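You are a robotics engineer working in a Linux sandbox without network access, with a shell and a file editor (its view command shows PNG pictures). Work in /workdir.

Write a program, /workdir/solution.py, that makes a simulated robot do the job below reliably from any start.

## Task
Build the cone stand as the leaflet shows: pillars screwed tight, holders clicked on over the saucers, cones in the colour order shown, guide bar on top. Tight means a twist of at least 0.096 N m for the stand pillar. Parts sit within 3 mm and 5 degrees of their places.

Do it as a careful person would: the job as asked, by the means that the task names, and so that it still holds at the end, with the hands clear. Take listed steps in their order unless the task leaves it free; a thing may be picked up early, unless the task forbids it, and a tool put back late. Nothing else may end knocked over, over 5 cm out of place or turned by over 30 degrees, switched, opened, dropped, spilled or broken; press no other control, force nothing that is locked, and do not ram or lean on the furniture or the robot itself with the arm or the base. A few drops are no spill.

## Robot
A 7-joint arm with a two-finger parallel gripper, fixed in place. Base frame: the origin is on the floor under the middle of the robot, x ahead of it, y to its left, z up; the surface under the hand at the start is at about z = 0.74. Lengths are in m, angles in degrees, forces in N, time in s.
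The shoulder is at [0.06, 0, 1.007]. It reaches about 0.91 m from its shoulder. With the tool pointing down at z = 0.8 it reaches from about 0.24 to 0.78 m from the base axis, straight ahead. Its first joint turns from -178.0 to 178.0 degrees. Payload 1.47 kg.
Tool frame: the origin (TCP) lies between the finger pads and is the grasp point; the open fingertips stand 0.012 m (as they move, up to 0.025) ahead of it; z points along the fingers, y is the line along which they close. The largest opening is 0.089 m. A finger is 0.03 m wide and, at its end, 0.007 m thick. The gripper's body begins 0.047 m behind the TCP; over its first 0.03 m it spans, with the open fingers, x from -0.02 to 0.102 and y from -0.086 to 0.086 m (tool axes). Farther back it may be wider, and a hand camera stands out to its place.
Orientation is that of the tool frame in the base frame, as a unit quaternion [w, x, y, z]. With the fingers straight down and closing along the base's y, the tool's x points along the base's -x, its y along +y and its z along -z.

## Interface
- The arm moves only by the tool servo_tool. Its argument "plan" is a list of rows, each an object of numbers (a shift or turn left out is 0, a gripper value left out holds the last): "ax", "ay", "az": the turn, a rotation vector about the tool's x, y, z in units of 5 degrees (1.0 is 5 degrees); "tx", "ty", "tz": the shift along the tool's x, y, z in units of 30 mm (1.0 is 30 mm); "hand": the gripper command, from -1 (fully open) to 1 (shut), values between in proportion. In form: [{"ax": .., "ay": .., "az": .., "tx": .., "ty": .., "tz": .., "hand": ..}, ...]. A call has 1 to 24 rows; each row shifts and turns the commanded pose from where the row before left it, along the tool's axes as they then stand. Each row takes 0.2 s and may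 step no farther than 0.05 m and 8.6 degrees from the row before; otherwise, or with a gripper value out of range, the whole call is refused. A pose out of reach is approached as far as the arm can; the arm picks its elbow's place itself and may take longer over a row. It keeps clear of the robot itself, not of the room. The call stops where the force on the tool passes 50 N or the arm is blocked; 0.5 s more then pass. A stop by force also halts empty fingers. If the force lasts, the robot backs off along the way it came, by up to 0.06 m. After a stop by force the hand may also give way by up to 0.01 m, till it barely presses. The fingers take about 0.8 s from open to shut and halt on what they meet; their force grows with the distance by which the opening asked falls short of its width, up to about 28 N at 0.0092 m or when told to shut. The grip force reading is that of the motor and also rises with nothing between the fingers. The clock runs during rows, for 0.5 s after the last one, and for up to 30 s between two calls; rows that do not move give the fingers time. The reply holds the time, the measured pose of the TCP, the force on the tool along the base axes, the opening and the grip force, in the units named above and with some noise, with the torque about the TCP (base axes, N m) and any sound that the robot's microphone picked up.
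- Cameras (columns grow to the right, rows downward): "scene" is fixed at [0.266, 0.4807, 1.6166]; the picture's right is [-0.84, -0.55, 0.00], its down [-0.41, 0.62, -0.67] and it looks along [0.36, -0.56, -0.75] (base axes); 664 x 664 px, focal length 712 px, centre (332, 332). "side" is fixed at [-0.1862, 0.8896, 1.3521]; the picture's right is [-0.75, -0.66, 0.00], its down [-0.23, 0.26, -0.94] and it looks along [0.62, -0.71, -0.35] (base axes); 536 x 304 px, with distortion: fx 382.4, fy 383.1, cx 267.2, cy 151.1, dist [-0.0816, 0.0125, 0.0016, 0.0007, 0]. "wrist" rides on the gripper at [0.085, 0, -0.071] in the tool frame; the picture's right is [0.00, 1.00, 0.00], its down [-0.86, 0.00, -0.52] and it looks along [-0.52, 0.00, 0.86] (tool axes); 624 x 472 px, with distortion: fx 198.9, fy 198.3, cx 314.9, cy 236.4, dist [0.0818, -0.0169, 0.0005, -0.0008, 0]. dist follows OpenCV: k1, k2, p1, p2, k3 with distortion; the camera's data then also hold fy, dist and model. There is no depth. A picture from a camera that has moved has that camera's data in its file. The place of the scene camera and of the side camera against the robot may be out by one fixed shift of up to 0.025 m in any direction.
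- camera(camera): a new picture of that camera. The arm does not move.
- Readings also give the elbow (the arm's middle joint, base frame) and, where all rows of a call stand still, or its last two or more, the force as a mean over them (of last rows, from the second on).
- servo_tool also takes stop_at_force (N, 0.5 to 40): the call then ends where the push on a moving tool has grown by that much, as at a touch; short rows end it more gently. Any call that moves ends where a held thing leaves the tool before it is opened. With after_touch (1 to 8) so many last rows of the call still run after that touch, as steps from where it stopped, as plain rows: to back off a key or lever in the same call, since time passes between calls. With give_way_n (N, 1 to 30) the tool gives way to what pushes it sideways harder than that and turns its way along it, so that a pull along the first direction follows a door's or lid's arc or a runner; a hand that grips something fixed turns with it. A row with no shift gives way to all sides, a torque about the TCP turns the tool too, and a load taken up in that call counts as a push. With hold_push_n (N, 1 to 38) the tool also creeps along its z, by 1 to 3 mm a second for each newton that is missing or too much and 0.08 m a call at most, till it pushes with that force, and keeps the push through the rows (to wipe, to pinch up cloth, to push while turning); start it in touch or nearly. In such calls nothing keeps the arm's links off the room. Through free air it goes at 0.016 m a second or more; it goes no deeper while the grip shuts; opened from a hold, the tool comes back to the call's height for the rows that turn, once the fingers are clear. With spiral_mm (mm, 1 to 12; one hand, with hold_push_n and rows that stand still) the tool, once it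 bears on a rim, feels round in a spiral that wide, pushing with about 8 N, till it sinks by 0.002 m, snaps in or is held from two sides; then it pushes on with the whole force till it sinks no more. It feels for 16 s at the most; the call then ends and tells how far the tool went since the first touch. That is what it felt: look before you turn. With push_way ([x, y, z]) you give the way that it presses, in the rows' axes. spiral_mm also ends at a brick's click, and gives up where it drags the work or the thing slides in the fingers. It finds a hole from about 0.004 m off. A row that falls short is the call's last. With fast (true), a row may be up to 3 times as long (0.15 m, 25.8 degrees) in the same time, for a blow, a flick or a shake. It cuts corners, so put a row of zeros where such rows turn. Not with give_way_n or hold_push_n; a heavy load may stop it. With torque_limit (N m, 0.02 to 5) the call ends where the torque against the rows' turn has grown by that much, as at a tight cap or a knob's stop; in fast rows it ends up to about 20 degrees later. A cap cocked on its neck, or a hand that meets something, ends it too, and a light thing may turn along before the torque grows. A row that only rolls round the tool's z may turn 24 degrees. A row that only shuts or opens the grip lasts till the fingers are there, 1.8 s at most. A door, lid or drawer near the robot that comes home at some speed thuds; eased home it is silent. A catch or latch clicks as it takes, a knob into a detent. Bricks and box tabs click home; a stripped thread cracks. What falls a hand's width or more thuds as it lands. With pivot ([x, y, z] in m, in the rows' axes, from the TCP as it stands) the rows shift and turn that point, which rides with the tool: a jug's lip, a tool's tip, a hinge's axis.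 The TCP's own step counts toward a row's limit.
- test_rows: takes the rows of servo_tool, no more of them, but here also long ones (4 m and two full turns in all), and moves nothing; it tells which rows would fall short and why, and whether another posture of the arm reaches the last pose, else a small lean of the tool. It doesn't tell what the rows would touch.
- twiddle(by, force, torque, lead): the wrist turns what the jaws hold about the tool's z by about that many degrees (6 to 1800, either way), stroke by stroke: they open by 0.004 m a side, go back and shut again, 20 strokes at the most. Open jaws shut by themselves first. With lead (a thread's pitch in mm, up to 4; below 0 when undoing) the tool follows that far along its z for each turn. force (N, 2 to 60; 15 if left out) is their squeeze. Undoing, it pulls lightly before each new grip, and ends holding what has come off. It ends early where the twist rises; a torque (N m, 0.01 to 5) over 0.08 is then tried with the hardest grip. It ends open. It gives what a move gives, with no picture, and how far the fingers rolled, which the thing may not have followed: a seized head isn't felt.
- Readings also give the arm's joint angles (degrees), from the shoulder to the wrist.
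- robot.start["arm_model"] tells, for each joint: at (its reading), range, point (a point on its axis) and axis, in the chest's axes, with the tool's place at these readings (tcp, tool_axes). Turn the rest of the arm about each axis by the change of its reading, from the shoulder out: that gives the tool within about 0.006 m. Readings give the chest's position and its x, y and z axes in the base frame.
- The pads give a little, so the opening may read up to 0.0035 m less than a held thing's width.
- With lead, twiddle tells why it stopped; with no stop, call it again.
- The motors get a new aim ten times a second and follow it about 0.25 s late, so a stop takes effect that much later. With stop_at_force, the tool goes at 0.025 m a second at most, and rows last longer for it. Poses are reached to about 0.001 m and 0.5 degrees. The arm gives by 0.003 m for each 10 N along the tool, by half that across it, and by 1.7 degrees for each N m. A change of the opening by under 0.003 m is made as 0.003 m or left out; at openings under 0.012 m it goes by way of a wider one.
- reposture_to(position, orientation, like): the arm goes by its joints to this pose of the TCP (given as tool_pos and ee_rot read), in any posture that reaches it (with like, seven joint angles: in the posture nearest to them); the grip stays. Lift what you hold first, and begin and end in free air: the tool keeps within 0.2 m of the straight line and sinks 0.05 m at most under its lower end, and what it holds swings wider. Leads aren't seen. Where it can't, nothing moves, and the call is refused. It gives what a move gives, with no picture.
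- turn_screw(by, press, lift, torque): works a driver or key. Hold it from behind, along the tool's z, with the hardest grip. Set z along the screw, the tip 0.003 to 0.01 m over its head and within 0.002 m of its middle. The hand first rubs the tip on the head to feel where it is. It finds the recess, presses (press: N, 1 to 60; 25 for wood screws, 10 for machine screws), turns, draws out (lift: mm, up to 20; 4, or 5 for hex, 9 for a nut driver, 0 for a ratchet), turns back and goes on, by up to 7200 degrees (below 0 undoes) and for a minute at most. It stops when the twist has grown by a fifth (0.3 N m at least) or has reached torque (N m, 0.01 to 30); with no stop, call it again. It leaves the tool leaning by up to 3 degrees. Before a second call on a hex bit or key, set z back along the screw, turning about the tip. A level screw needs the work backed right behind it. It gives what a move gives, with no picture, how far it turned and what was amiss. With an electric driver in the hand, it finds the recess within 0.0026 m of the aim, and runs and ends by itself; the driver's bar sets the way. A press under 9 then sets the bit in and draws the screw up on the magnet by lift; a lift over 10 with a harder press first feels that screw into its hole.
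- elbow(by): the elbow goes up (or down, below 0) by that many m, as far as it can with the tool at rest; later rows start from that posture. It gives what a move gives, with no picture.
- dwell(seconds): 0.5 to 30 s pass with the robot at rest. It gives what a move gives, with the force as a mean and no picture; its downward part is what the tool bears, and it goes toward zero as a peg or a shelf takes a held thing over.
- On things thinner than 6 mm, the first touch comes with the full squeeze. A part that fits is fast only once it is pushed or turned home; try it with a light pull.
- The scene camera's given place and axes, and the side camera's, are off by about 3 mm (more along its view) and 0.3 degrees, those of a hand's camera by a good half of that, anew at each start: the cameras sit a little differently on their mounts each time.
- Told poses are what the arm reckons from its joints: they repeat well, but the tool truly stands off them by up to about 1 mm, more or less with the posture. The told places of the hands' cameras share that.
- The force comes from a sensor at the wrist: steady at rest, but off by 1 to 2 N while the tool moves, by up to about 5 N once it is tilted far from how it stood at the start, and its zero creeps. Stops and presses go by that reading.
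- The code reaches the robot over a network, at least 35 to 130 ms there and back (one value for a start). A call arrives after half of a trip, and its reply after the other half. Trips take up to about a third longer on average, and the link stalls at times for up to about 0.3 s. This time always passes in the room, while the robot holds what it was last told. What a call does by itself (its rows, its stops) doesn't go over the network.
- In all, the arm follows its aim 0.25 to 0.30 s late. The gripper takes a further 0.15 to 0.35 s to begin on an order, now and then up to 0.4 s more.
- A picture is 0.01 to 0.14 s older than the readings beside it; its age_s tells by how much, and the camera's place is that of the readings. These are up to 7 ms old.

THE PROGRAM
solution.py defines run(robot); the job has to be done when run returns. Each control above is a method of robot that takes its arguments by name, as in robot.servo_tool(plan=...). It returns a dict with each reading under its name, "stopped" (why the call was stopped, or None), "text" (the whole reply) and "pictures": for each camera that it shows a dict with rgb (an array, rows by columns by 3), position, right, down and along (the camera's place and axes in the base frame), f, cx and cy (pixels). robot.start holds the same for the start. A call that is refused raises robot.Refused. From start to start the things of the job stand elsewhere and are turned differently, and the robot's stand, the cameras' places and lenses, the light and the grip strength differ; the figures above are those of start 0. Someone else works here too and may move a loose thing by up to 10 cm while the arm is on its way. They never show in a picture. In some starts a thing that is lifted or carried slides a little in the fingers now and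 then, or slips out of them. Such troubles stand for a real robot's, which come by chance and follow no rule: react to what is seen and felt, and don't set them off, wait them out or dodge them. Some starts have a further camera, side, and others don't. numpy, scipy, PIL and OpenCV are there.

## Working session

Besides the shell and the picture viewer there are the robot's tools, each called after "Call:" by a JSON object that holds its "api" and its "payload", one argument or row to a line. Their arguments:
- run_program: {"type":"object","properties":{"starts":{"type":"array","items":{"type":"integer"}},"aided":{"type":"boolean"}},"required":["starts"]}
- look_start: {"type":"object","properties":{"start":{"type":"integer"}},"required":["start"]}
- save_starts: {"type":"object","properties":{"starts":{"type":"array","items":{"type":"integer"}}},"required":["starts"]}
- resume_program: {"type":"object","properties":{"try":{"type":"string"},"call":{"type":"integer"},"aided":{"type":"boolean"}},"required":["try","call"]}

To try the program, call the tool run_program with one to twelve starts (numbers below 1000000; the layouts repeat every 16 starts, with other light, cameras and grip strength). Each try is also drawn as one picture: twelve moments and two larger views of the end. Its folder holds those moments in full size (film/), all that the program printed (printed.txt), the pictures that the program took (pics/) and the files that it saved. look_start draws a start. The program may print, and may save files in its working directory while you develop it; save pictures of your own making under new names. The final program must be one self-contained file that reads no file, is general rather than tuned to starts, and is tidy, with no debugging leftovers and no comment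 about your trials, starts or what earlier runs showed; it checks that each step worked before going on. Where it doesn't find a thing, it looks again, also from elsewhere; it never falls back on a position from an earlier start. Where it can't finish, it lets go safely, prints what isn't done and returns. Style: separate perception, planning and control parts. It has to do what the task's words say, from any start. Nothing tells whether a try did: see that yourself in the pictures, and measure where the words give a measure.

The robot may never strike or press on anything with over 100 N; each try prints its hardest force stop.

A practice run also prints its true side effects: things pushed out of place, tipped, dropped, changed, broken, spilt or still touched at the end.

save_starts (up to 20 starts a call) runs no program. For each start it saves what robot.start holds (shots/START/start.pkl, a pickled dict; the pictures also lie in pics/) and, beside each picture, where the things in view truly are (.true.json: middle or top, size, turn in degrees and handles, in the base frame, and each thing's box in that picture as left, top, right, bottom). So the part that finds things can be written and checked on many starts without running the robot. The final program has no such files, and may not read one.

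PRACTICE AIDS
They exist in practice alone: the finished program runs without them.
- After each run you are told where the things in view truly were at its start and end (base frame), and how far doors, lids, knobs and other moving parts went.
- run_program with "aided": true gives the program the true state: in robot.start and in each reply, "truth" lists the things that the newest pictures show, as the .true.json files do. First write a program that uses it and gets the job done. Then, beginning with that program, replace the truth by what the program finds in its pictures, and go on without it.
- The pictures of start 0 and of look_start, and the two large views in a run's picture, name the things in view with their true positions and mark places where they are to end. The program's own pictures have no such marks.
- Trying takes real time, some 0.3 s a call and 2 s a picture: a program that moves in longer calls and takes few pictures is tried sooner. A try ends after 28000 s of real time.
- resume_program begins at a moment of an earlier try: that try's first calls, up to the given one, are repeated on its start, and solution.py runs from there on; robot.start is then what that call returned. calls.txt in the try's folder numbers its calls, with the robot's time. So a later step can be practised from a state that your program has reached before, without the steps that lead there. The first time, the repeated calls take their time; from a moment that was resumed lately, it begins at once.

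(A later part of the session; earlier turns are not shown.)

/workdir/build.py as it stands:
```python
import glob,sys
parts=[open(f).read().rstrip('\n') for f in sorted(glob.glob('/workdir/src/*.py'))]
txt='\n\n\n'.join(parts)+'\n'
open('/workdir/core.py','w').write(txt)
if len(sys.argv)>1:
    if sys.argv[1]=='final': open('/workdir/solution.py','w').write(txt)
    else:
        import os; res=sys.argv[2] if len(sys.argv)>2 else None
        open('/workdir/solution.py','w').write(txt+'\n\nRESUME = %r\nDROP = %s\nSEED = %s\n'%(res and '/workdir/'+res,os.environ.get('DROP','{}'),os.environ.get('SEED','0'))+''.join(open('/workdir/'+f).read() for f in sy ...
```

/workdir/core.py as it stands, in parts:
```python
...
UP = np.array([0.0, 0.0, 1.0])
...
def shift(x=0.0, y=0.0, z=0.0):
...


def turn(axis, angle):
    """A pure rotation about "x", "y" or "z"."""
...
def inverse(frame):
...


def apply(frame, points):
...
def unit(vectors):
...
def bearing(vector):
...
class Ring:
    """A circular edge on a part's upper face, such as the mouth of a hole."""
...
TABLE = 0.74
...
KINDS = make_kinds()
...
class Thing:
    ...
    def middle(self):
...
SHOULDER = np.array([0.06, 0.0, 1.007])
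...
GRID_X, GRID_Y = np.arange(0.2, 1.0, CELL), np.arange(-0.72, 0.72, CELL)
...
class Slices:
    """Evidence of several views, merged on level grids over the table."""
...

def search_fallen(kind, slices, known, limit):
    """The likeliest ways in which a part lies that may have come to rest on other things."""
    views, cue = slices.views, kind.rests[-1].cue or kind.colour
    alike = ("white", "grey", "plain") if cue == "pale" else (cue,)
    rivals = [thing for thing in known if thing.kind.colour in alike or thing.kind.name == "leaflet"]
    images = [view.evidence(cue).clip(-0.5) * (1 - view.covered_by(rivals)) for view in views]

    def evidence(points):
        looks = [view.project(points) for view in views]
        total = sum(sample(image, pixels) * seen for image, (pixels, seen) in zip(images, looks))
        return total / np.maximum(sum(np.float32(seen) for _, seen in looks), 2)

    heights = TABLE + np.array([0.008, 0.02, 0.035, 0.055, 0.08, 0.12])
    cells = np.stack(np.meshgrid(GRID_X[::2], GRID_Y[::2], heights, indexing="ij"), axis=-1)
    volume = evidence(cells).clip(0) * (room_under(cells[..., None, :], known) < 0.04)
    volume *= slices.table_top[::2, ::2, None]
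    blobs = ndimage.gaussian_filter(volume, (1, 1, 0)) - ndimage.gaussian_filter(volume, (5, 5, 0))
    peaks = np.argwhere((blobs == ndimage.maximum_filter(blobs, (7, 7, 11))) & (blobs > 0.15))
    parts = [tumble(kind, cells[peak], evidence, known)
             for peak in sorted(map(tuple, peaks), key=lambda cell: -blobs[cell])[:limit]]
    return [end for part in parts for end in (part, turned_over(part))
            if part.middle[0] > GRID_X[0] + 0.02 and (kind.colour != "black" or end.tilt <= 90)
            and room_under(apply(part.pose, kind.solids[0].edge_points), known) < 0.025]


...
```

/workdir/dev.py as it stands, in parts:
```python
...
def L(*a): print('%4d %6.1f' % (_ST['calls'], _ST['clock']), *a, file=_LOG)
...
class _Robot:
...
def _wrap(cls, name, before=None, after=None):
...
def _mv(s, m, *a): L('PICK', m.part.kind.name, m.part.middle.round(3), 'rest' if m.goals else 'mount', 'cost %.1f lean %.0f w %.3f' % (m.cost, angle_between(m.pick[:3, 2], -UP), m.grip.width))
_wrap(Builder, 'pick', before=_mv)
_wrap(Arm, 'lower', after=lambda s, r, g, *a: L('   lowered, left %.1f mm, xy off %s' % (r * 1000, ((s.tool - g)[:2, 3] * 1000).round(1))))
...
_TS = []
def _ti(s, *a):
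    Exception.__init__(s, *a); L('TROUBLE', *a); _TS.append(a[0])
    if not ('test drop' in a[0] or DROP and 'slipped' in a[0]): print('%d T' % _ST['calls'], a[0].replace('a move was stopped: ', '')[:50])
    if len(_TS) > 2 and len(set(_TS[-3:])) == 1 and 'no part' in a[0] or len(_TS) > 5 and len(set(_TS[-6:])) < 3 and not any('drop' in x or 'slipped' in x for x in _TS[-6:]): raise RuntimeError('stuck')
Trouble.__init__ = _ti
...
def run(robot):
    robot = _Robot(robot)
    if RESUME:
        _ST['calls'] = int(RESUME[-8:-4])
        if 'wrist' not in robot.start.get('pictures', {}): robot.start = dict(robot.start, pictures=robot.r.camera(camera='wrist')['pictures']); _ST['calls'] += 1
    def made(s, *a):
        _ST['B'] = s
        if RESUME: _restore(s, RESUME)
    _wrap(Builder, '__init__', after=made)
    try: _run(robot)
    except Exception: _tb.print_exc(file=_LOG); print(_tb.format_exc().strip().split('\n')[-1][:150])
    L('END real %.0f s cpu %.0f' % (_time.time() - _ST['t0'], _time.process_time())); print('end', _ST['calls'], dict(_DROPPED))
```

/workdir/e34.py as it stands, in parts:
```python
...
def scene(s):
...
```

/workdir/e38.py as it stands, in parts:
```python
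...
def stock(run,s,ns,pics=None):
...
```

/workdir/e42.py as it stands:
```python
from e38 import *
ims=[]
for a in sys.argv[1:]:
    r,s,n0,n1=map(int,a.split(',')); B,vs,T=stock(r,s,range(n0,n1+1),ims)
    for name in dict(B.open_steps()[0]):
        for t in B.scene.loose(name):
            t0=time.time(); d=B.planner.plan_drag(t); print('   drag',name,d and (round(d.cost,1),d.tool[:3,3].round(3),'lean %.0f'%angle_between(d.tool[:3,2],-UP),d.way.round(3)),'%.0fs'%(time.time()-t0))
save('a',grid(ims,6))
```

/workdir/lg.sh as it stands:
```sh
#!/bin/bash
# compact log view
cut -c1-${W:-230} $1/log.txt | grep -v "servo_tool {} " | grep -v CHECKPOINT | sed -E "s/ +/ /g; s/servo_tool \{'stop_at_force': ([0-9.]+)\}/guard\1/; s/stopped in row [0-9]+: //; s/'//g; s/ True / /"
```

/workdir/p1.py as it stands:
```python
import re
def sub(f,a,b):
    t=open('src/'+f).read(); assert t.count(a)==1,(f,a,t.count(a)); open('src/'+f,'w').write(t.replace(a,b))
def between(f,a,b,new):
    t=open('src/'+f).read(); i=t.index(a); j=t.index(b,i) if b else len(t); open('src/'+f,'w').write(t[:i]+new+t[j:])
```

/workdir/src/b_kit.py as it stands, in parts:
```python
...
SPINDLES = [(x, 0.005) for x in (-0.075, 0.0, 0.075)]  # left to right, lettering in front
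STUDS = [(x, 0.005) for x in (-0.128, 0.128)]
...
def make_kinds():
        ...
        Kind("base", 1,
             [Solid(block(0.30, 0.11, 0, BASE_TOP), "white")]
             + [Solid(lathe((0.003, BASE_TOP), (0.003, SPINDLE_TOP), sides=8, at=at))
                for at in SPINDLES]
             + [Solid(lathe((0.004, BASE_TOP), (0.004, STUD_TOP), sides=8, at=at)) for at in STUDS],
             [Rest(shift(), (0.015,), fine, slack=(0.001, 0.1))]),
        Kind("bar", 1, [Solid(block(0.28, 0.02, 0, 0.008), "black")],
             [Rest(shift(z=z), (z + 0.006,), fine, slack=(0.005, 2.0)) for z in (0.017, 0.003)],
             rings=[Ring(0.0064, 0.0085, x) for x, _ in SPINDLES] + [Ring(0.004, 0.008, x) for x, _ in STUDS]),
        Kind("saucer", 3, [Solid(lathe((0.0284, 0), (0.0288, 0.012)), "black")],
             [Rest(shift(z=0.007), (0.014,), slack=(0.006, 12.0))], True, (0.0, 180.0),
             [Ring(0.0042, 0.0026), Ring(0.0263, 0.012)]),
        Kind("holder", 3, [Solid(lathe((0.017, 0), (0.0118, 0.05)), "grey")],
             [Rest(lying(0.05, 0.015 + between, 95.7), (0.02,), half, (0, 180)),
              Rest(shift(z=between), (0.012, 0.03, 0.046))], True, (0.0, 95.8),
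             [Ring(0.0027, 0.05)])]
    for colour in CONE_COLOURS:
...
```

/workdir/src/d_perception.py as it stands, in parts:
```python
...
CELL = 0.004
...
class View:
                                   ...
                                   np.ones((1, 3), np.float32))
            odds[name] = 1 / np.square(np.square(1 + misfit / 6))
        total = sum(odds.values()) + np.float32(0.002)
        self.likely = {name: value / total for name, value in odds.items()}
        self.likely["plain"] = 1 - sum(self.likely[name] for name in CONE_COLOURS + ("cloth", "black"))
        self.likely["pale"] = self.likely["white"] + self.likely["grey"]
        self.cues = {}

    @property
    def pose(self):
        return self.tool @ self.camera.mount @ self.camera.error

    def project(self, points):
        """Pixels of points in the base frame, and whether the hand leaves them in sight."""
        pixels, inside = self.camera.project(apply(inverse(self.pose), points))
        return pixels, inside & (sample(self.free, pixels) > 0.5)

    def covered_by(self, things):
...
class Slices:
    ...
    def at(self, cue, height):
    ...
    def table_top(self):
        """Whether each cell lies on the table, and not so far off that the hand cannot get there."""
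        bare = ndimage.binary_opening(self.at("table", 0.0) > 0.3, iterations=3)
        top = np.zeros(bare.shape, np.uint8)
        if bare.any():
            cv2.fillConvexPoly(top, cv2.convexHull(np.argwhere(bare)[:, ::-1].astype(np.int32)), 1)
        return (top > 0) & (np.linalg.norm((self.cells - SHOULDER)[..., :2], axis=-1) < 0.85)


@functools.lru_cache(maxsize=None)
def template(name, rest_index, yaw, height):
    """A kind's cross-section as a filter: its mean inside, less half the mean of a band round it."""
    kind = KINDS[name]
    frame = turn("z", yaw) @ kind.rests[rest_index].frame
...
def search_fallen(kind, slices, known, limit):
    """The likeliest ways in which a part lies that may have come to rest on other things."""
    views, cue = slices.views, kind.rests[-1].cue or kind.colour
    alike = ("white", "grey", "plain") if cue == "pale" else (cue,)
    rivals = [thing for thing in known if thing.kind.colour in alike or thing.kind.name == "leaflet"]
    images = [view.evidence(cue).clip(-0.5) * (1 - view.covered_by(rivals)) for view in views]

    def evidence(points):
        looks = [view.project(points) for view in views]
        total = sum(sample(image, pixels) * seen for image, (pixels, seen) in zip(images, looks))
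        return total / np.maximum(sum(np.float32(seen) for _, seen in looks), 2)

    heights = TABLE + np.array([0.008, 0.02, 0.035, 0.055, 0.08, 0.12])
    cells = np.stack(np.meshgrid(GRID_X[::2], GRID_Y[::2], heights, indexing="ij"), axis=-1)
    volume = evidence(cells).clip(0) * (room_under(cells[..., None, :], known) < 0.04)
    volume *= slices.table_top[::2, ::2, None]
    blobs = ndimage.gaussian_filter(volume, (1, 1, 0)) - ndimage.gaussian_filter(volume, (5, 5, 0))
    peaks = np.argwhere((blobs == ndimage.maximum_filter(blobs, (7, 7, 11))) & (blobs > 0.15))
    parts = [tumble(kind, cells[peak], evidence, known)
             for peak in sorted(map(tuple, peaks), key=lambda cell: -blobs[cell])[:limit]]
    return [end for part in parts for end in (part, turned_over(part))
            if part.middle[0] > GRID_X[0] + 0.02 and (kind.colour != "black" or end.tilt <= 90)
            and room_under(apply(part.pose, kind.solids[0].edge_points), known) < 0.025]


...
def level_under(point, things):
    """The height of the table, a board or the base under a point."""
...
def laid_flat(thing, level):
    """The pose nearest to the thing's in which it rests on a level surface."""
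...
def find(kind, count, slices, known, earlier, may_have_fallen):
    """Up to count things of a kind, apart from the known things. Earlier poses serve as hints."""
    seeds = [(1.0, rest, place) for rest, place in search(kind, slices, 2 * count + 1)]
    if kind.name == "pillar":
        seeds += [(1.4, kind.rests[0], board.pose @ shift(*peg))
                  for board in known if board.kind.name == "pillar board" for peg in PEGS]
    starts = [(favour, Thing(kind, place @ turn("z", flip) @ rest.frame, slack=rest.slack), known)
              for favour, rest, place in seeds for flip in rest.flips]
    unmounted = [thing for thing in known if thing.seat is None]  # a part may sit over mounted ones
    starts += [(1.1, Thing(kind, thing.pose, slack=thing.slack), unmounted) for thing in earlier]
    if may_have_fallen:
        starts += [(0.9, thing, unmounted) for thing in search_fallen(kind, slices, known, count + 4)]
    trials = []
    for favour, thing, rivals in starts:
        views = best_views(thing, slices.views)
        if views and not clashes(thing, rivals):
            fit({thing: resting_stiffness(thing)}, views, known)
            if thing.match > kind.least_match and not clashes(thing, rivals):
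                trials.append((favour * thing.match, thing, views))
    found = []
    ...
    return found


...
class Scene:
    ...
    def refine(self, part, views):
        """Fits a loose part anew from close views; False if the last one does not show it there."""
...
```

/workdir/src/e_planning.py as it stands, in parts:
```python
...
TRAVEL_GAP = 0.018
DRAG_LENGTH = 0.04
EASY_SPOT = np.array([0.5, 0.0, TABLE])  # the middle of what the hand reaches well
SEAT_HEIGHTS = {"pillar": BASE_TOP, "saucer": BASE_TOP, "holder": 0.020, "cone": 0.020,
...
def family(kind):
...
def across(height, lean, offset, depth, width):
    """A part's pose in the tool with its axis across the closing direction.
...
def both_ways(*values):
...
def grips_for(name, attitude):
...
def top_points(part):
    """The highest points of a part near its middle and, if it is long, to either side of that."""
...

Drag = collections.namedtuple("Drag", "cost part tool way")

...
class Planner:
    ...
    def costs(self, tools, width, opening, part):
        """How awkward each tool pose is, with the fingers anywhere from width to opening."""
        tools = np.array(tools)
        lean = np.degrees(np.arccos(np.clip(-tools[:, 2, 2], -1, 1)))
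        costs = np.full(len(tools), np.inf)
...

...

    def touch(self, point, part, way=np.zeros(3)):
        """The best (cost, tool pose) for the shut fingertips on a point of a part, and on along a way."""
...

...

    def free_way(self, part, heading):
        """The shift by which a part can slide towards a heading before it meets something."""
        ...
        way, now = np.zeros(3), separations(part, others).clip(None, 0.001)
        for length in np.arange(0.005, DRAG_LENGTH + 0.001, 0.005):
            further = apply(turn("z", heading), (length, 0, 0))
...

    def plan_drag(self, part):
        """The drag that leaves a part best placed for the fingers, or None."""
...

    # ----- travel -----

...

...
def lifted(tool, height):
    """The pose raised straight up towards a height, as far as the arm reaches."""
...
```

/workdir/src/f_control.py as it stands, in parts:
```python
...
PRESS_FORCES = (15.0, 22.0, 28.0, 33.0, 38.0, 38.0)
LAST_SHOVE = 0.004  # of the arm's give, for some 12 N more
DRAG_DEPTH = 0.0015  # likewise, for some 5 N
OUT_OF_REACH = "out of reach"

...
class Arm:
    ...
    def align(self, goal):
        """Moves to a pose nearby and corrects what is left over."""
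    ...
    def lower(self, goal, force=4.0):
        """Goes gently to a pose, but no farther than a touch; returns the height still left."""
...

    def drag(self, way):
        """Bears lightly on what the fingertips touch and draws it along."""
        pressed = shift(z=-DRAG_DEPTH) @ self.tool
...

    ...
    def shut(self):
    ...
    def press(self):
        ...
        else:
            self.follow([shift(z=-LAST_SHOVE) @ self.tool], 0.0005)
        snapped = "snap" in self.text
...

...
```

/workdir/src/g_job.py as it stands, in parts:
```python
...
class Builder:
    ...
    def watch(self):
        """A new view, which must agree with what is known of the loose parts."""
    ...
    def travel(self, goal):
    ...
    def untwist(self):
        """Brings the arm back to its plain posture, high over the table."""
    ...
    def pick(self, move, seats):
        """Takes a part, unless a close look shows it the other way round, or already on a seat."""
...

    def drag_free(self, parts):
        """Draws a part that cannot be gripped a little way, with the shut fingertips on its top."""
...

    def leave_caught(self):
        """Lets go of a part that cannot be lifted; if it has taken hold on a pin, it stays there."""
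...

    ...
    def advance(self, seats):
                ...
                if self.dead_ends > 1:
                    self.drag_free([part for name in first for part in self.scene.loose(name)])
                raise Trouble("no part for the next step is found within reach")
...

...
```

View /workdir/v/b.png

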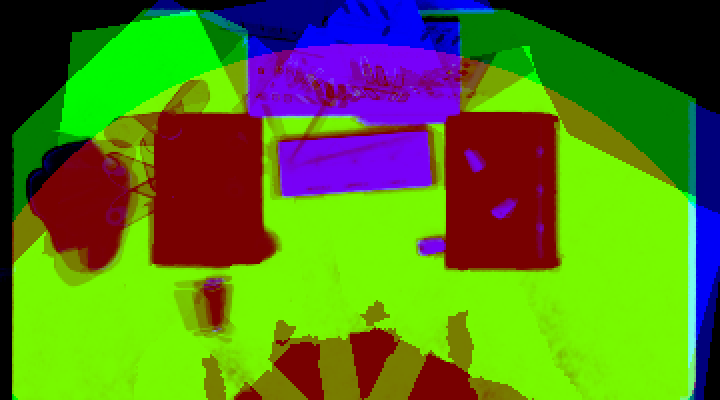

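```bash
cd /workdir && cat > p2.py <<'E'
from p1 import *
sub('d_perception.py','''        return (top > 0) & (np.linalg.norm((self.cells - SHOULDER)[..., :2], axis=-1) < 0.85)
''','''        reached = np.linalg.norm((self.cells - SHOULDER)[..., :2], axis=-1) < 0.85
        return ndimage.binary_erosion(top, iterations=6, border_value=1) & reached
''')
E
python p2.py; python e39.py 28,4,19,24 pillar;  python e39.py 28,4,34,39 pillar; W=120 ./lg.sh runs/028_start14 | grep -E "STOCK|DROPPED|MISSED" | head -8
```

```text
28 4 range(19, 25) 11s missing ['pillar']
base [-0.7 -0.4 -0. ] 0.0
[([0.666, 0.137, 0.846], 0), ([0.76, -0.084, 0.748], 90)]
[ 0.508 -0.671  0.756] tilt 86 clash False -> [ 0.509 -0.67   0.756] tilt 88 m0.08 False
[ 0.493 -0.672  0.755] tilt 94 clash False -> [ 0.492 -0.67   0.755] tilt 91 m0.07 False
[ 0.404 -0.667  0.757] tilt 85 clash False -> [ 0.404 -0.663  0.756] tilt 83 m0.09 False
[ 0.419 -0.669  0.756] tilt 95 clash False -> [ 0.422 -0.664  0.755] tilt 94 m0.09 False
[ 0.422 -0.674  0.755] tilt 95 clash False -> [ 0.421 -0.67   0.755] tilt 92 m0.10 False
[ 0.437 -0.672  0.757] tilt 85 clash False -> [ 0.438 -0.669  0.757] tilt 88 m0.09 False
28 4 range(34, 40) 11s missing []
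    pillar [ 0.76  -0.085  0.75 ] m0.38 [-0.3 -0.8  1.6] tilt 90/90 plan None 0s
base [-0.8 -0.3  0. ] 0.0
[([0.666, 0.137, 0.846], 0), ([0.76, -0.084, 0.748], 90)]
[ 0.756 -0.1    0.751] tilt 91 clash False -> [ 0.758 -0.099  0.753] tilt 90 m0.29 False
[ 0.755 -0.085  0.751] tilt 89 clash False -> [ 0.757 -0.084  0.753] tilt 91 m0.35 False
[ 0.755 -0.085  0.752] tilt 90 clash False -> [ 0.757 -0.084  0.753] tilt 91 m0.36 False
[ 0.755 -0.1    0.752] tilt 90 clash False -> [ 0.757 -0.099  0.753] tilt 90 m0.31 False
 13 24.5 STOCK v1-6 missing [] base 0.51
 19 48.3 STOCK v1-9 missing [] base 0.55
 32 81.1 DROPPED pillar [0.5626, -0.16, 0.9446]
 47 108.3 STOCK v13-18 missing [] base 0.55
 47 108.3 MISSED stand pillar [0.461, -0.085, 0.748] 90
 95 292.4 STOCK v26-31 missing [] base 0.56
 236 488.2 STOCK v41-46 missing [] base 0.63
 313 738.5 DROPPED saucer [0.7063, 0.1981, 0.8031]
```

```bash
cd /workdir && cat > e43.py <<'E'
from e38 import *
import core
r,s,n0,n1=map(int,sys.argv[1].split(',')); name=sys.argv[2]; c=np.array(eval(sys.argv[3]))
B,vs,T=stock(r,s,range(n0,n1+1)); sc=B.scene
known=[t for t in sc.things if t.kind.name!=name or t.seat is not None]
import inspect
src=inspect.getsource(core.search_fallen).replace("    parts = [tumble","    G.update(locals())\n    parts = [tumble").replace("    return [end","    G.update(locals())\n    return [end")
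G={}; ns=dict(vars(core),G=G); exec(src,ns); ns['search_fallen'](KINDS[name],Slices(vs),known,5)
i,j=int(round((c[0]-GRID_X[0])/.008)),int(round((c[1]-GRID_Y[0])/.008))
print(G['volume'][i-3:i+3,j,:2].round(2).T, G['blobs'][i-3:i+3,j,:2].round(2).T)
print([(G['cells'][tuple(p)].round(2).tolist(),round(float(G['blobs'][tuple(p)]),2)) for p in G['peaks']])
print([(p.middle.round(3).tolist(),round(p.tilt)) for p in G['parts']])
E
python e43.py 28,4,19,24 pillar "(.76,-.084)"; python e43.py 28,14,13,18 pillar "(.461,-.085)"
```

```text
28 4 range(19, 25) 12s missing ['pillar']
[[0.   0.   0.96 0.68 0.   0.  ]
 [0.   0.38 0.64 0.45 0.   0.  ]] [[-0.05  0.15  0.43  0.38  0.1  -0.07]
 [ 0.03  0.22  0.34  0.25  0.05 -0.06]]
[([0.2, -0.5, 0.78], 0.56), ([0.2, -0.45, 0.78], 0.58), ([0.2, -0.41, 0.78], 0.59), ([0.2, -0.26, 0.78], 0.3), ([0.34, 0.28, 0.76], 0.23), ([0.35, -0.64, 0.78], 0.49), ([0.43, -0.64, 0.78], 0.48), ([0.43, 0.28, 0.78], 0.35), ([0.49, -0.64, 0.78], 0.48), ([0.54, -0.36, 0.76], 0.35), ([0.57, -0.64, 0.78], 0.5), ([0.62, -0.36, 0.76], 0.32), ([0.62, 0.38, 0.86], 0.23), ([0.66, 0.47, 0.76], 0.16), ([0.7, -0.36, 0.76], 0.31), ([0.75, -0.15, 0.75], 0.47), ([0.75, -0.07, 0.75], 0.43), ([0.75, -0.03, 0.75], 0.43), ([0.75, 0.37, 0.82], 0.21)]
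[([0.208, -0.392, 0.79], 123), ([0.198, -0.432, 0.776], 69), ([0.187, -0.508, 0.761], 81), ([0.508, -0.671, 0.756], 86), ([0.404, -0.667, 0.757], 85)]
28 14 range(13, 19) 13s missing []
    pillar [ 0.717 -0.335  0.839] m0.34 [-0.1 -0.3 -0. ] tilt 0/0 plan ('1.0', None, 'lean 13') 0s
    pillar [ 0.463 -0.085  0.75 ] m0.34 [1.8 0.4 1.8] tilt 90/90 plan ('1.6', None, 'lean 40') 0s
[[0.   0.   0.92 0.96 0.   0.  ]
 [0.   0.   0.64 0.97 0.   0.  ]] [[-0.07  0.11  0.41  0.46  0.19 -0.03]
 [-0.07  0.07  0.34  0.42  0.19 -0.03]]
[([0.2, -0.65, 0.76], 0.36), ([0.2, -0.59, 0.78], 0.57), ([0.2, -0.45, 0.78], 0.65), ([0.2, -0.38, 0.78], 0.3), ([0.2, -0.27, 0.78], 0.26), ([0.2, 0.3, 0.78], 0.4), ([0.2, 0.45, 0.78], 0.43), ([0.2, 0.48, 0.78], 0.45), ([0.45, -0.05, 0.75], 0.46), ([0.46, -0.09, 0.75], 0.46), ([0.48, -0.15, 0.75], 0.51), ([0.48, 0.34, 0.82], 0.15), ([0.49, -0.72, 0.75], 0.51), ([0.53, -0.7, 0.78], 0.58), ([0.54, -0.41, 0.76], 0.34), ([0.62, -0.41, 0.76], 0.27), ([0.62, 0.4, 0.78], 0.18), ([0.66, 0.57, 0.76], 0.21), ([0.7, -0.41, 0.76], 0.28), ([0.72, -0.35, 0.8], 0.31), ([0.78, 0.37, 0.75], 0.57), ([0.9, -0.09, 0.86], 0.33)]
[([0.216, -0.42, 0.795], 58), ([0.516, -0.685, 0.779], 115), ([0.185, -0.542, 0.754], 94), ([0.725, 0.392, 0.758], 91), ([0.51, -0.719, 0.754], 93)]
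```

```bash
cd /workdir && cat > p2.py <<'E'
from p1 import *
between('d_perception.py','''    @property
    def table_top(self):''','''

@functools.lru_cache(maxsize=None)
def template''','''    def inset(self):
        """How far each cell lies within the table's edge; 0 where the hand cannot get."""
        bare = ndimage.binary_opening(self.at("table", 0.0) > 0.3, iterations=3)
        top = np.zeros(bare.shape, np.uint8)
        if bare.any():
            cv2.fillConvexPoly(top, cv2.convexHull(np.argwhere(bare)[:, ::-1].astype(np.int32)), 1)
        reached = np.linalg.norm((self.cells - SHOULDER)[..., :2], axis=-1) < 0.85
        return ndimage.distance_transform_edt(np.pad(top, 1))[1:-1, 1:-1] * CELL * reached
''')
sub('d_perception.py','''    volume *= slices.table_top[::2, ::2, None]
''','''    volume *= slices.inset()[::2, ::2, None] > heights - TABLE + 0.02  # the room is seen past the edge
''')
sub('d_perception.py','''known, count + 4)''','''known, count + 6)''')
E
python p2.py; sed -i '/table_top/d' e39.py; python e42.py 28,4,19,24 28,4,34,39 28,4,19,33 28,0,136,141 28,14,165,170
```

```text
28 4 range(19, 25) 14s missing []
    pillar [ 0.76  -0.085  0.749] m0.43 [-0.4 -1.2  0.6] tilt 90/90 plan None 0s
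   drag pillar (np.float64(11.2), array([ 0.759, -0.035,  0.781]), 'lean 0', array([-0.015, -0.   ,  0.   ])) 3s
28 4 range(34, 40) 12s missing []
    pillar [ 0.759 -0.085  0.749] m0.50 [-1.4 -0.9  1.2] tilt 90/90 plan None 0s
   drag pillar (np.float64(11.9), array([ 0.759, -0.034,  0.783]), 'lean 0', array([-0.013,  0.007,  0.   ])) 2s
28 4 range(19, 34) 16s missing []
    pillar [ 0.758 -0.085  0.75 ] m0.42 [-2.4 -0.7  1.8] tilt 90/90 plan None 0s
   drag pillar (np.float64(11.5), array([ 0.758, -0.139,  0.784]), 'lean 0', array([-0.013,  0.007,  0.   ])) 2s
28 0 range(136, 142) 7s missing []
    bar [ 0.512 -0.359  0.759] m0.49 [ 0.1 -0.4 -0. ] tilt 86/90 plan None 0s
   drag bar (np.float64(1.6), array([ 0.428, -0.362,  0.793]), 'lean 0', array([-0.002,  0.04 ,  0.   ])) 12s
28 14 range(165, 171) 9s missing []
    bar [ 0.491 -0.027  0.75 ] m0.45 [-0.1 -0.1  0.3] tilt 53/126 plan None 0s
   drag bar (np.float64(2.0), array([ 0.496, -0.115,  0.785]), 'lean 0', array([-0.04 , -0.004,  0.   ])) 11s
```

View /workdir/v/a.png

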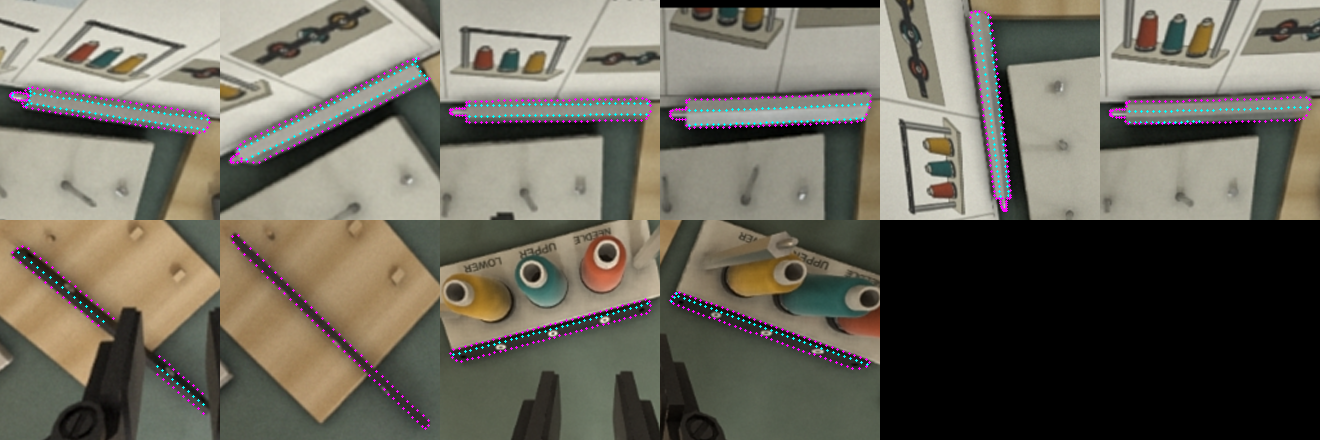

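```bash
cd /workdir && python - <<'E'
t=open('dev.py').read()
t=t.replace("""    robot = _Robot(robot)
    if RESUME:
""","""    global RESUME
    robot = _Robot(robot)
    if RESUME:
        def _far(f):
            ls = [l for l in open(_os.path.dirname(f) + '/joints.txt') if '[' in l and int(l.split()[0]) <= int(f[-8:-4])]
            return np.abs(np.array(eval(ls[-1][ls[-1].rindex('['):])) - robot.start['joint angles']).max()
        RESUME = min(['/workdir/' + f.replace('/workdir/', '') for f in RESUME.split(',')], key=_far)
""")
t=t.replace("len(_TS) > 2 and len(set(_TS[-3:])) == 1 and 'no part' in a[0] or len(_TS) > 5 and len(set(_TS[-6:])) < 3 and not any('drop' in x or 'slipped' in x for x in _TS[-6:])","len(_TS) > 6 and len(set(_TS[-7:])) < 3 and not any('drop' in x or 'slipped' in x for x in _TS[-7:])")
t=t.replace("_wrap(Builder, 'pick', before=_mv)","_wrap(Builder, 'pick', before=_mv); _wrap(Arm, 'drag', before=lambda s, w: L('DRAG', s.tool[:3, 3].round(3), w.round(3)))")
open('dev.py','w').write(t)
E
ls runs/028_start4/c* runs/028_start0/c05* runs/028_start14/c07*; python build.py dev.py runs/028_start4/c0076.pkl,runs/028_start0/c0547.pkl,runs/028_start14/c0701.pkl,runs/028_start1/c0280.pkl
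```

```text
runs/028_start0/c0521.pkl
runs/028_start0/c0547.pkl
runs/028_start0/c0560.pkl
runs/028_start0/c0573.pkl
runs/028_start14/c0701.pkl
runs/028_start14/c0714.pkl
runs/028_start14/c0727.pkl
runs/028_start4/c0019.pkl
runs/028_start4/c0050.pkl
runs/028_start4/c0094.pkl
runs/028_start4/c0126.pkl
runs/028_start4/c0140.pkl
runs/028_start4/calls.txt
```

Call:
{"api": "resume_program", "payload": {
  "try": "028_start0",
  "call": 547,
  "aided": true
}}

```text
start 0: the program ran to its end; ended at 1432 s after 70 calls; force stops 0; side effects: none; picture: runs/029_start0/film.png
truly, at the start (base frame, m): cone stand base middle [0.646, -0.101, 0.774], turned -96.0 degrees; cone saucer middle [0.468, 0.174, 0.754], turned -169.0 degrees; overlocker cone middle [0.711, 0.288, 0.799], turned -75.0 degrees; cone saucer middle [0.619, 0.17, 0.755], turned -109.0 degrees; overlocker cone middle [0.546, 0.261, 0.799], turned 91.0 degrees; cone saucer middle [0.712, 0.15, 0.755], turned 90.0 degrees; overlocker cone middle [0.617, 0.25, 0.799], turned 90.0 degrees; thread guide bar middle [0.617, -0.455, 0.761], turned 0.0 degrees; stand pillar middle [0.637, -0.385, 0.839], turned 90.0 degrees; stand pillar middle [0.717, -0.385, 0.839], turned 90.0 degrees; cone holder middle [0.554, -0.373, 0.764], turned -87.0 degrees; cone holder middle [0.489, -0.345, 0.764], turned -175.0 degrees; cone holder middle [0.538, -0.239, 0.755], turned 45.0 degrees; pillar parts board middle [0.617, -0.38, 0.749], turned -90.0 degrees
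truly, at the end (base frame, m): cone stand base middle [0.648, -0.1, 0.774], turned -97.0 degrees; cone saucer middle [0.643, -0.175, 0.762], turned -132.0 degrees; overlocker cone middle [0.661, -0.027, 0.81], turned -61.0 degrees; cone saucer middle [0.652, -0.101, 0.762], turned -134.0 degrees; overlocker cone middle [0.653, -0.102, 0.81], turned 130.0 degrees; cone saucer middle [0.661, -0.027, 0.762], turned 26.0 degrees; overlocker cone middle [0.644, -0.175, 0.81], turned 14.0 degrees; thread guide bar middle [0.653, -0.101, 0.925], turned -97.0 degrees; stand pillar middle [0.668, 0.026, 0.846], turned 162.0 degrees; stand pillar middle [0.637, -0.228, 0.846], turned 75.0 degrees; cone holder middle [0.653, -0.101, 0.785], turned -97.0 degrees; cone holder middle [0.661, -0.027, 0.785], turned -43.0 degrees; cone holder middle [0.644, -0.175, 0.785], turned -73.0 degrees; cone stand leaflet middle [0.862, -0.089, 0.873], turned -90.0 degrees
547 T no part for the next step is found within reach
567 T no part for the next step is found within reach
586 T no part for the next step is found within reach
The cone stand is built.
end 617 {}
```

Call:
{"api": "resume_program", "payload": {
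  "try": "028_start14",
  "call": 701,
  "aided": true
}}

```text
start 14: the program ran to its end; ended at 1783 s after 121 calls; force stops 0; side effects: stand guide is still touched; picture: runs/030_start14/film.png
truly, at the start (base frame, m): cone stand base middle [0.556, -0.032, 0.774], turned 95.0 degrees; cone saucer middle [0.488, 0.199, 0.755], turned 17.0 degrees; overlocker cone middle [0.807, 0.403, 0.763], turned -36.0 degrees; cone saucer middle [0.578, 0.227, 0.755], turned 45.0 degrees; overlocker cone middle [0.474, 0.324, 0.799], turned -159.0 degrees; cone saucer middle [0.712, 0.2, 0.755], turned 90.0 degrees; overlocker cone middle [0.622, 0.326, 0.799], turned 2.0 degrees; thread guide bar middle [0.617, -0.405, 0.761], turned 0.0 degrees; stand pillar middle [0.637, -0.335, 0.839], turned 90.0 degrees; stand pillar middle [0.717, -0.335, 0.839], turned 90.0 degrees; cone holder middle [0.627, -0.278, 0.764], turned -93.0 degrees; cone holder middle [0.587, -0.344, 0.764], turned -78.0 degrees; cone holder middle [0.65, -0.18, 0.755], turned 140.0 degrees; cone parts board middle [0.617, 0.25, 0.744], turned -90.0 degrees; blue sample shorts middle [0.599, 0.493, 0.771], its own corners (two of the hem, then the upper outer ends) [[0.558, 0.453, 0.741], [0.685, 0.481, 0.742], [0.649, 0.531, 0.741], [0.514, 0.54, 0.741]], the middle of its top edge [0.603, 0.601, 0.744], 23% lying open
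truly, at the end (base frame, m): cone stand base middle [0.556, -0.032, 0.774], turned 95.0 degrees; cone saucer middle [0.558, -0.107, 0.762], turned -33.0 degrees; overlocker cone middle [0.558, -0.107, 0.81], turned -94.0 degrees; cone saucer middle [0.552, -0.032, 0.762], turned -18.0 degrees; overlocker cone middle [0.552, -0.033, 0.81], turned 153.0 degrees; cone saucer middle [0.544, 0.042, 0.762], turned 138.0 degrees; overlocker cone middle [0.545, 0.042, 0.81], turned 36.0 degrees; thread guide bar middle [0.43, -0.031, 0.75], turned -100.0 degrees; stand pillar middle [0.54, 0.095, 0.846], turned 160.0 degrees; stand pillar middle [0.563, -0.16, 0.846], turned 72.0 degrees; cone holder middle [0.551, -0.033, 0.785], turned -50.0 degrees; cone holder middle [0.558, -0.107, 0.785], turned -45.0 degrees; cone holder middle [0.544, 0.042, 0.785], turned 14.0 degrees; pillar parts board middle [0.617, -0.33, 0.749], turned -90.0 degrees; cone parts board middle [0.617, 0.25, 0.744], turned -90.0 degrees; cone stand leaflet middle [0.862, -0.039, 0.873], turned -90.0 degrees
701 T no part for the next step is found within reach
722 T no part for the next step is found within reach
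743 T no part for the next step is found within reach
762 T no part for the next step is found within reach
782 T no part for the next step is found within reach
802 T no part for the next step is found within reach
822 T no part for the next step is found within reach
RuntimeError: stuck
end 822 {}
```

```bash
cd /workdir; for d in 029_start0 030_start14; do W=150 ./lg.sh runs/$d | grep -E "DRAG|STOCK|bar m|guard15|guard4" | head -22; done
```

```text
 560 1278.3 STOCK v1-6 missing [] base 0.00
 560 1278.3 bar m0.53 err [-0.1 -0.4 0. ] tilt 89/90 yaw 0.4 [ 0.512 -0.359 0.759]
 563 1305.0 v7 refine bar m0.33 err [0.3 0.1 0.1] tilt 89/90 yaw 0.4
 566 1310.1 guard4.0 [0.4286, -0.3624, 0.7909] F [-0.3, -1.5, 0.6] w 0.0 J2 24 J3 10 J7 5 TOUCH
 566 1310.1 DRAG [ 0.429 -0.362 0.791] [-0.002 0.04 0. ]
 567 1313.2 guard15.0 [0.4273, -0.321, 0.7899] F [0.3, -2.1, 1.4] w 0.0 J2 20 J3 11 J7 8 
 580 1334.9 STOCK v8-13 missing [] base 0.00
 580 1334.9 bar m0.39 err [-0.2 -0.3 0.3] tilt 89/87 yaw 0.4 [ 0.495 -0.39 0.761]
 583 1363.9 v14 refine bar m0.20 err [-0.2 -0.2 0.3] tilt 89/87 yaw 0.5
 585 1368.2 guard4.0 [0.5641, -0.4566, 0.8014] F [-0.9, -0.8, 0.7] w 0.0 J2 54 J3 16 J7 9 TOUCH
 585 1368.2 DRAG [ 0.564 -0.457 0.801] [0.014 0.014 0. ]
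 586 1370.0 guard15.0 [0.5775, -0.4421, 0.8002] F [-0.3, -1.2, -0.4] w 0.0 J2 54 J3 16 J7 11 
 599 1393.2 STOCK v15-20 missing [] base 0.00
 599 1393.2 bar m0.38 err [ 0.3 -0.2 0.5] tilt 3/176 yaw -0.1 [ 0.501 -0.384 0.757]
 602 1405.2 v21 refine bar m0.28 err [ 0.3 -0.4 0.1] tilt 3/176 yaw -0.1
 604 1407.2 v22 refine bar m0.25 err [ 0.3 -0.4 -0.2] tilt 3/176 yaw -0.1
 605 1411.1 guard4.0 [0.4876, -0.3698, 0.7757] F [0.0, -1.3, 0.1] w 0.0402 J2 32 J3 16 J7 18 
 608 1415.4 v23 held s0.36 bar m0.29 err [ 0.8 -0.6 0.3] tilt 3/176 yaw 0.1 <- [ 0.6 -0.6 0.4] tilt 3/176 yaw 0.1
 610 1420.8 v24 held s0.44 bar m0.47 err [ 0.6 -0.2 0. ] tilt 0/177 yaw 0.2 <- [ 0.5 -0.1 0.1] tilt 0/177 yaw 0.2
 611 1423.6 guard4.0 [0.6544, -0.0818, 0.97] F [-0.3, -1.4, -0.5] w 0.0199 J2 28 J3 26 J7 96 
 612 1423.6 v25 held s0.43 bar m0.47 err [ 0.5 -1. -0. ] tilt 0/177 yaw 0.2 <- [ 0.5 -0.9 0. ] tilt 0/177 yaw 0.2
 613 1426.9 guard4.0 [0.655, -0.0816, 0.947] F [-0.6, -1.4, 0.6] w 0.0199 J2 28 J3 26 J7 97 TOUCH
 714 1481.3 STOCK v1-6 missing [] base 0.00
 714 1481.3 bar m0.49 err [-0.1 -0.3 0.2] tilt 53/126 yaw 0.2 [ 0.491 -0.027 0.75 ]
 718 1508.0 v7 refine bar m0.26 err [-0.2 -0. 0.2] tilt 53/126 yaw 0.2
 721 1512.6 guard4.0 [0.4961, -0.1155, 0.785] F [-0.5, -0.2, -0.3] w 0.0 J2 15 J3 -12 J7 116 TOUCH
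 721 1512.6 DRAG [ 0.496 -0.116 0.785] [-0.04 -0.004 0. ]
 722 1515.4 guard15.0 [0.4562, -0.1188, 0.7839] F [0.4, -0.1, 2.2] w 0.0 J2 9 J3 -13 J7 115 
 735 1538.1 STOCK v8-13 missing [] base 0.00
 735 1538.1 bar m0.31 err [-0. 1.1 4.8] tilt 88/90 yaw 0.3 [ 0.465 -0.028 0.755]
 740 1562.5 v14 refine bar m0.25 err [ 1. -0.7 4.7] tilt 89/90 yaw 0.2
 742 1566.7 guard4.0 [0.4681, -0.1132, 0.7842] F [-0.3, 0.0, -0.2] w 0.0 J2 11 J3 6 J7 45 TOUCH
 742 1566.7 DRAG [ 0.468 -0.113 0.784] [-0.04 -0.001 0. ]
 743 1569.7 guard15.0 [0.4292, -0.1142, 0.784] F [1.2, 0.3, 2.8] w 0.0 J2 5 J3 5 J7 43 
 756 1590.4 STOCK v15-20 missing [] base 0.00
 756 1590.4 bar m0.33 err [ 0.3 -0.5 3.2] tilt 90/90 yaw 0.3 [ 0.432 -0.03 0.753]
 759 1613.1 v21 refine bar m0.20 err [ 1.1 -0.5 2.8] tilt 90/90 yaw 0.5
 761 1617.1 guard4.0 [0.4314, -0.115, 0.7843] F [-0.1, 0.1, -0.1] w 0.0 J2 5 J3 -4 J7 13 TOUCH
 761 1617.1 DRAG [ 0.431 -0.115 0.784] [-0.04 0.001 0. ]
 762 1620.1 guard15.0 [0.3924, -0.1136, 0.7841] F [1.0, -0.4, 2.8] w 0.0 J2 -1 J3 -5 J7 11 
 775 1640.4 STOCK v22-27 missing [] base 0.00
 775 1640.4 bar m0.33 err [-0.1 -0. 2.7] tilt 86/90 yaw -0.4 [ 0.397 -0.029 0.753]
 779 1667.3 v28 refine bar m0.24 err [ 0.4 -0.1 2.7] tilt 87/90 yaw -0.3
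 781 1671.4 guard4.0 [0.4028, 0.0553, 0.7843] F [-0.1, -0.1, -0.3] w 0.0 J2 -1 J3 3 J7 -51 TOUCH
```

```bash
cd /workdir && cat > p2.py <<'E'
from p1 import *
between('e_planning.py','    def touch(self, point','    def free_way(','''    def touch(self, point, part, way=np.zeros(3), beside=False):
        """The best (cost, tool pose) for the shut fingertips at a point on or beside a part.

        From there they have to be free to go on along the way.
        """
        slants = [(lean, offset) for lean in both_ways(0, 6, 12, 18, 24, 36)
                  for offset in ((-0.007, 0, 0.007) if lean == 0 else (0.015 * np.sign(lean),))]
        tips = np.array([inverse(across(0, lean, offset, 0, 0)) for lean, offset in slants])
        spins = np.array([pose(point) @ turn("z", spin) for spin in range(0, 360, 15)])
        tools = (spins[:, None] @ tips).reshape(-1, 4, 4)
        costs = self.costs(tools, 0, 0, None if beside else part)
        for share in (0.35, 0.7, 1.0) if way.any() else ():
            live = np.isfinite(costs)
            costs[live] = np.maximum(costs[live], self.costs(pose(share * way) @ tools[live], 0, 0, part))
        costs += np.tile([abs(lean) / 30 + 30 * abs(offset) for lean, offset in slants], len(spins))
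        return costs.min(), tools[costs.argmin()]

    def press_pose(self, seated, holder):
        """A tool pose with the shut fingertips bearing on the middle of a seated holder's top."""
        cost, tool = self.touch(apply(seated, (0, 0, 0.05)), holder)
        return tool if np.isfinite(cost) else None

''')
between('e_planning.py','    def plan_drag(self','    # ----- travel -----','''    def outlook(self, part, way):
        """How hard a part would be to grip, once it has slid along a way and lies flat."""
        start, sizes = part.pose, np.ptp(part.kind.corners, axis=0)
        moved = Thing(part.kind, pose(way) @ start)
        part.pose = laid_flat(moved, level_under(moved.middle, self.scene.things))
        picks = self.picks(part, grips_for(family(part.kind), part.attitude))
        part.pose = start
        return (min([pick[0] for pick in picks.values()] + [8.0]) + 25 * (SHOVE_LENGTH - np.linalg.norm(way))
                + 2 * abs(unit(way) @ start[:3, np.argmax(sizes)])
                + 5 * np.linalg.norm(moved.middle - EASY_SPOT))

    def plan_shove(self, part):
        """The push from behind, or else the drag by its top, that leaves a part best placed; or None."""
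        longest = part.pose[:3, np.argmax(np.ptp(part.kind.corners, axis=0))]
        ways = [self.free_way(part, bearing(longest) + angle) for angle in range(0, 360, 30)]
        ways = [(self.outlook(part, way), way) for way in ways if np.linalg.norm(way) > 0.012]
        best = Shove(np.inf, part, None, None)
        for outlook, way in sorted(ways, key=lambda entry: entry[0]):
            for top, run_up in itertools.product(top_points(part), (0.016, 0.03, 0.045, 0.0)):
                toll, lead = outlook + (10 * run_up or 2.5), run_up * unit(way)
                if toll < best.cost:
                    point = top - lead - UP * (SHOVE_BITE + SHOVE_DEPTH) * bool(run_up)
                    cost, tool = self.touch(point, part, lead + way, bool(run_up))
                    if toll + cost < best.cost:
                        tool = shift(z=top[2] - SHOVE_BITE - point[2]) @ tool
                        best = Shove(toll + cost, part, tool, lead + way)
        return best if np.isfinite(best.cost) else None

''')
sub('e_planning.py','''DRAG_LENGTH = 0.04
''','''SHOVE_LENGTH = 0.04
SHOVE_BITE = 0.0035  # how far under a part's top the fingertips are sent
SHOVE_DEPTH = 0.0015  # and then further; the arm's give makes that some 5 N
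''')
sub('e_planning.py','DRAG_LENGTH + 0.001','SHOVE_LENGTH + 0.001')
sub('e_planning.py','Drag = collections.namedtuple("Drag"','Shove = collections.namedtuple("Shove"')
sub('e_planning.py','''        tools = np.array(tools)
        lean =''','''        tools = np.reshape(tools, (-1, 4, 4))
        lean =''')
sub('f_control.py','''DRAG_DEPTH = 0.0015  # likewise, for some 5 N
''','')
sub('f_control.py','LAST_SHOVE = ','LAST_PUSH = '); sub('f_control.py','-LAST_SHOVE','-LAST_PUSH')
sub('f_control.py','def drag(self, way)','def shove(self, way)'); sub('f_control.py','DRAG_DEPTH','SHOVE_DEPTH')
sub('f_control.py','Bears lightly on what the fingertips touch and draws it along.','Bears lightly on what the fingertips may touch, and goes along a way.')
between('g_job.py','    def drag_free(','    def leave_caught(','''    def shove_free(self, parts):
        """Moves a part that cannot be gripped a little way, with the shut fingertips."""
        arm, shoves = self.arm, list(filter(None, map(self.planner.plan_shove, parts)))
        if not shoves:
            return
        _, part, tool, way = min(shoves, key=lambda shove: shove.cost)
        self.planner.setbacks.append(tool)
        self.untwist()
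        arm.shut()
        self.travel(lifted(tool, tool[2, 3] + 0.06))
        before = part.middle
        if self.scene.refine(part, [self.watch()]):
            tool = pose(part.middle - before) @ tool
            arm.align(shift(z=0.02) @ tool)
            if arm.lower(tool) < 0.01:
                arm.shove(way)

''')
sub('g_job.py','self.drag_free(','self.shove_free(')
E
python p2.py; sed -i "s/_wrap(Arm, 'drag'/_wrap(Arm, 'shove'/" dev.py; sed -i 's/plan_drag/plan_shove/' e42.py; python e42.py 28,4,19,24 28,0,136,141 28,14,165,170 30,14,8,13 29,0,8,13 2>&1 | cut -c1-200
```

```text
28 4 range(19, 25) 13s missing []
    pillar [ 0.76  -0.085  0.749] m0.43 [-0.4 -1.2  0.6] tilt 90/90 plan None 0s
   drag pillar (np.float64(14.3), array([ 0.759, -0.035,  0.778]), 'lean 0', array([-0.015, -0.   ,  0.   ])) 2s
28 0 range(136, 142) 7s missing []
    bar [ 0.512 -0.359  0.759] m0.49 [ 0.1 -0.4 -0. ] tilt 86/90 plan None 0s
   drag bar (np.float64(2.1), array([ 0.43 , -0.407,  0.79 ]), 'lean 0', array([-0.004,  0.085,  0.   ])) 6s
28 14 range(165, 171) 9s missing []
    bar [ 0.491 -0.027  0.75 ] m0.45 [-0.1 -0.1  0.3] tilt 53/126 plan None 0s
   drag bar (np.float64(4.5), array([ 0.496, -0.115,  0.781]), 'lean 0', array([-0.04 , -0.004,  0.   ])) 5s
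30 14 range(8, 14) 7s missing []
    bar [ 0.465 -0.028  0.755] m0.31 [-0.   1.1  4.8] tilt 88/90 plan None 0s
   drag bar (np.float64(2.0), array([ 0.482, -0.072,  0.786]), 'lean 0', array([-0.056, -0.001,  0.   ])) 6s
29 0 range(8, 14) 8s missing []
    bar [ 0.495 -0.39   0.761] m0.39 [-0.2 -0.3  0.3] tilt 89/87 plan None 0s
   drag bar (np.float64(2.6), array([ 0.595, -0.423,  0.798]), 'lean 0', array([-0.059, -0.062,  0.   ])) 6s
```

```bash
cd /workdir && cat > p2.py <<'E'
from p1 import *
sub('b_kit.py','''             rings=[Ring(0.0064, 0.0085, x) for x, _ in SPINDLES] + [Ring(0.004, 0.008, x) for x, _ in STUDS]),''','''             False, (0.0, 90.0),
             [Ring(0.0064, 0.0085, x) for x, _ in SPINDLES] + [Ring(0.004, 0.008, x) for x, _ in STUDS]),''')
E
python p2.py; python e42.py 30,14,8,13 2>&1 | cut -c1-200; python build.py dev.py runs/028_start4/c0094.pkl,runs/028_start0/c0547.pkl,runs/028_start14/c0701.pkl,runs/028_start1/c0280.pkl
```

```text
30 14 range(8, 14) 7s missing []
    bar [ 0.465 -0.03   0.751] m0.40 [-0.1 -0.5  0.7] tilt 90/90 plan None 0s
   drag bar (np.float64(9.7), array([ 0.436, -0.074,  0.781]), 'lean 0', array([0.05 , 0.001, 0.   ])) 7s
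```

Call:
{"api": "resume_program", "payload": {
  "try": "028_start14",
  "call": 701,
  "aided": true
}}

```text
start 14: the program ran to its end; ended at 1734 s after 123 calls; force stops 0; side effects: none; picture: runs/031_start14/film.png
truly, at the start (base frame, m): cone stand base middle [0.556, -0.032, 0.774], turned 95.0 degrees; cone saucer middle [0.488, 0.199, 0.755], turned 17.0 degrees; overlocker cone middle [0.807, 0.403, 0.763], turned -36.0 degrees; cone saucer middle [0.578, 0.227, 0.755], turned 45.0 degrees; overlocker cone middle [0.474, 0.324, 0.799], turned -159.0 degrees; cone saucer middle [0.712, 0.2, 0.755], turned 90.0 degrees; overlocker cone middle [0.622, 0.326, 0.799], turned 2.0 degrees; thread guide bar middle [0.617, -0.405, 0.761], turned 0.0 degrees; stand pillar middle [0.637, -0.335, 0.839], turned 90.0 degrees; stand pillar middle [0.717, -0.335, 0.839], turned 90.0 degrees; cone holder middle [0.627, -0.278, 0.764], turned -93.0 degrees; cone holder middle [0.587, -0.344, 0.764], turned -78.0 degrees; cone holder middle [0.65, -0.18, 0.755], turned 140.0 degrees; cone parts board middle [0.617, 0.25, 0.744], turned -90.0 degrees; blue sample shorts middle [0.599, 0.493, 0.771], its own corners (two of the hem, then the upper outer ends) [[0.558, 0.453, 0.741], [0.685, 0.481, 0.742], [0.649, 0.531, 0.741], [0.514, 0.54, 0.741]], the middle of its top edge [0.603, 0.601, 0.744], 23% lying open
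truly, at the end (base frame, m): cone stand base middle [0.556, -0.032, 0.774], turned 95.0 degrees; cone saucer middle [0.558, -0.107, 0.762], turned -33.0 degrees; overlocker cone middle [0.558, -0.107, 0.81], turned -94.0 degrees; cone saucer middle [0.552, -0.032, 0.762], turned -18.0 degrees; overlocker cone middle [0.552, -0.033, 0.81], turned 153.0 degrees; cone saucer middle [0.544, 0.042, 0.762], turned 138.0 degrees; overlocker cone middle [0.545, 0.042, 0.81], turned 36.0 degrees; thread guide bar middle [0.551, -0.033, 0.925], turned 95.0 degrees; stand pillar middle [0.54, 0.095, 0.846], turned 160.0 degrees; stand pillar middle [0.563, -0.16, 0.846], turned 72.0 degrees; cone stand leaflet middle [0.862, -0.039, 0.873], turned -90.0 degrees
701 T no part for the next step is found within reach
723 T no part for the next step is found within reach
743 T no part for the next step is found within reach
764 T no part for the next step is found within reach
789 T stopped in row 10: the held thing left the tool; t
The cone stand is built.
end 824 {}
```

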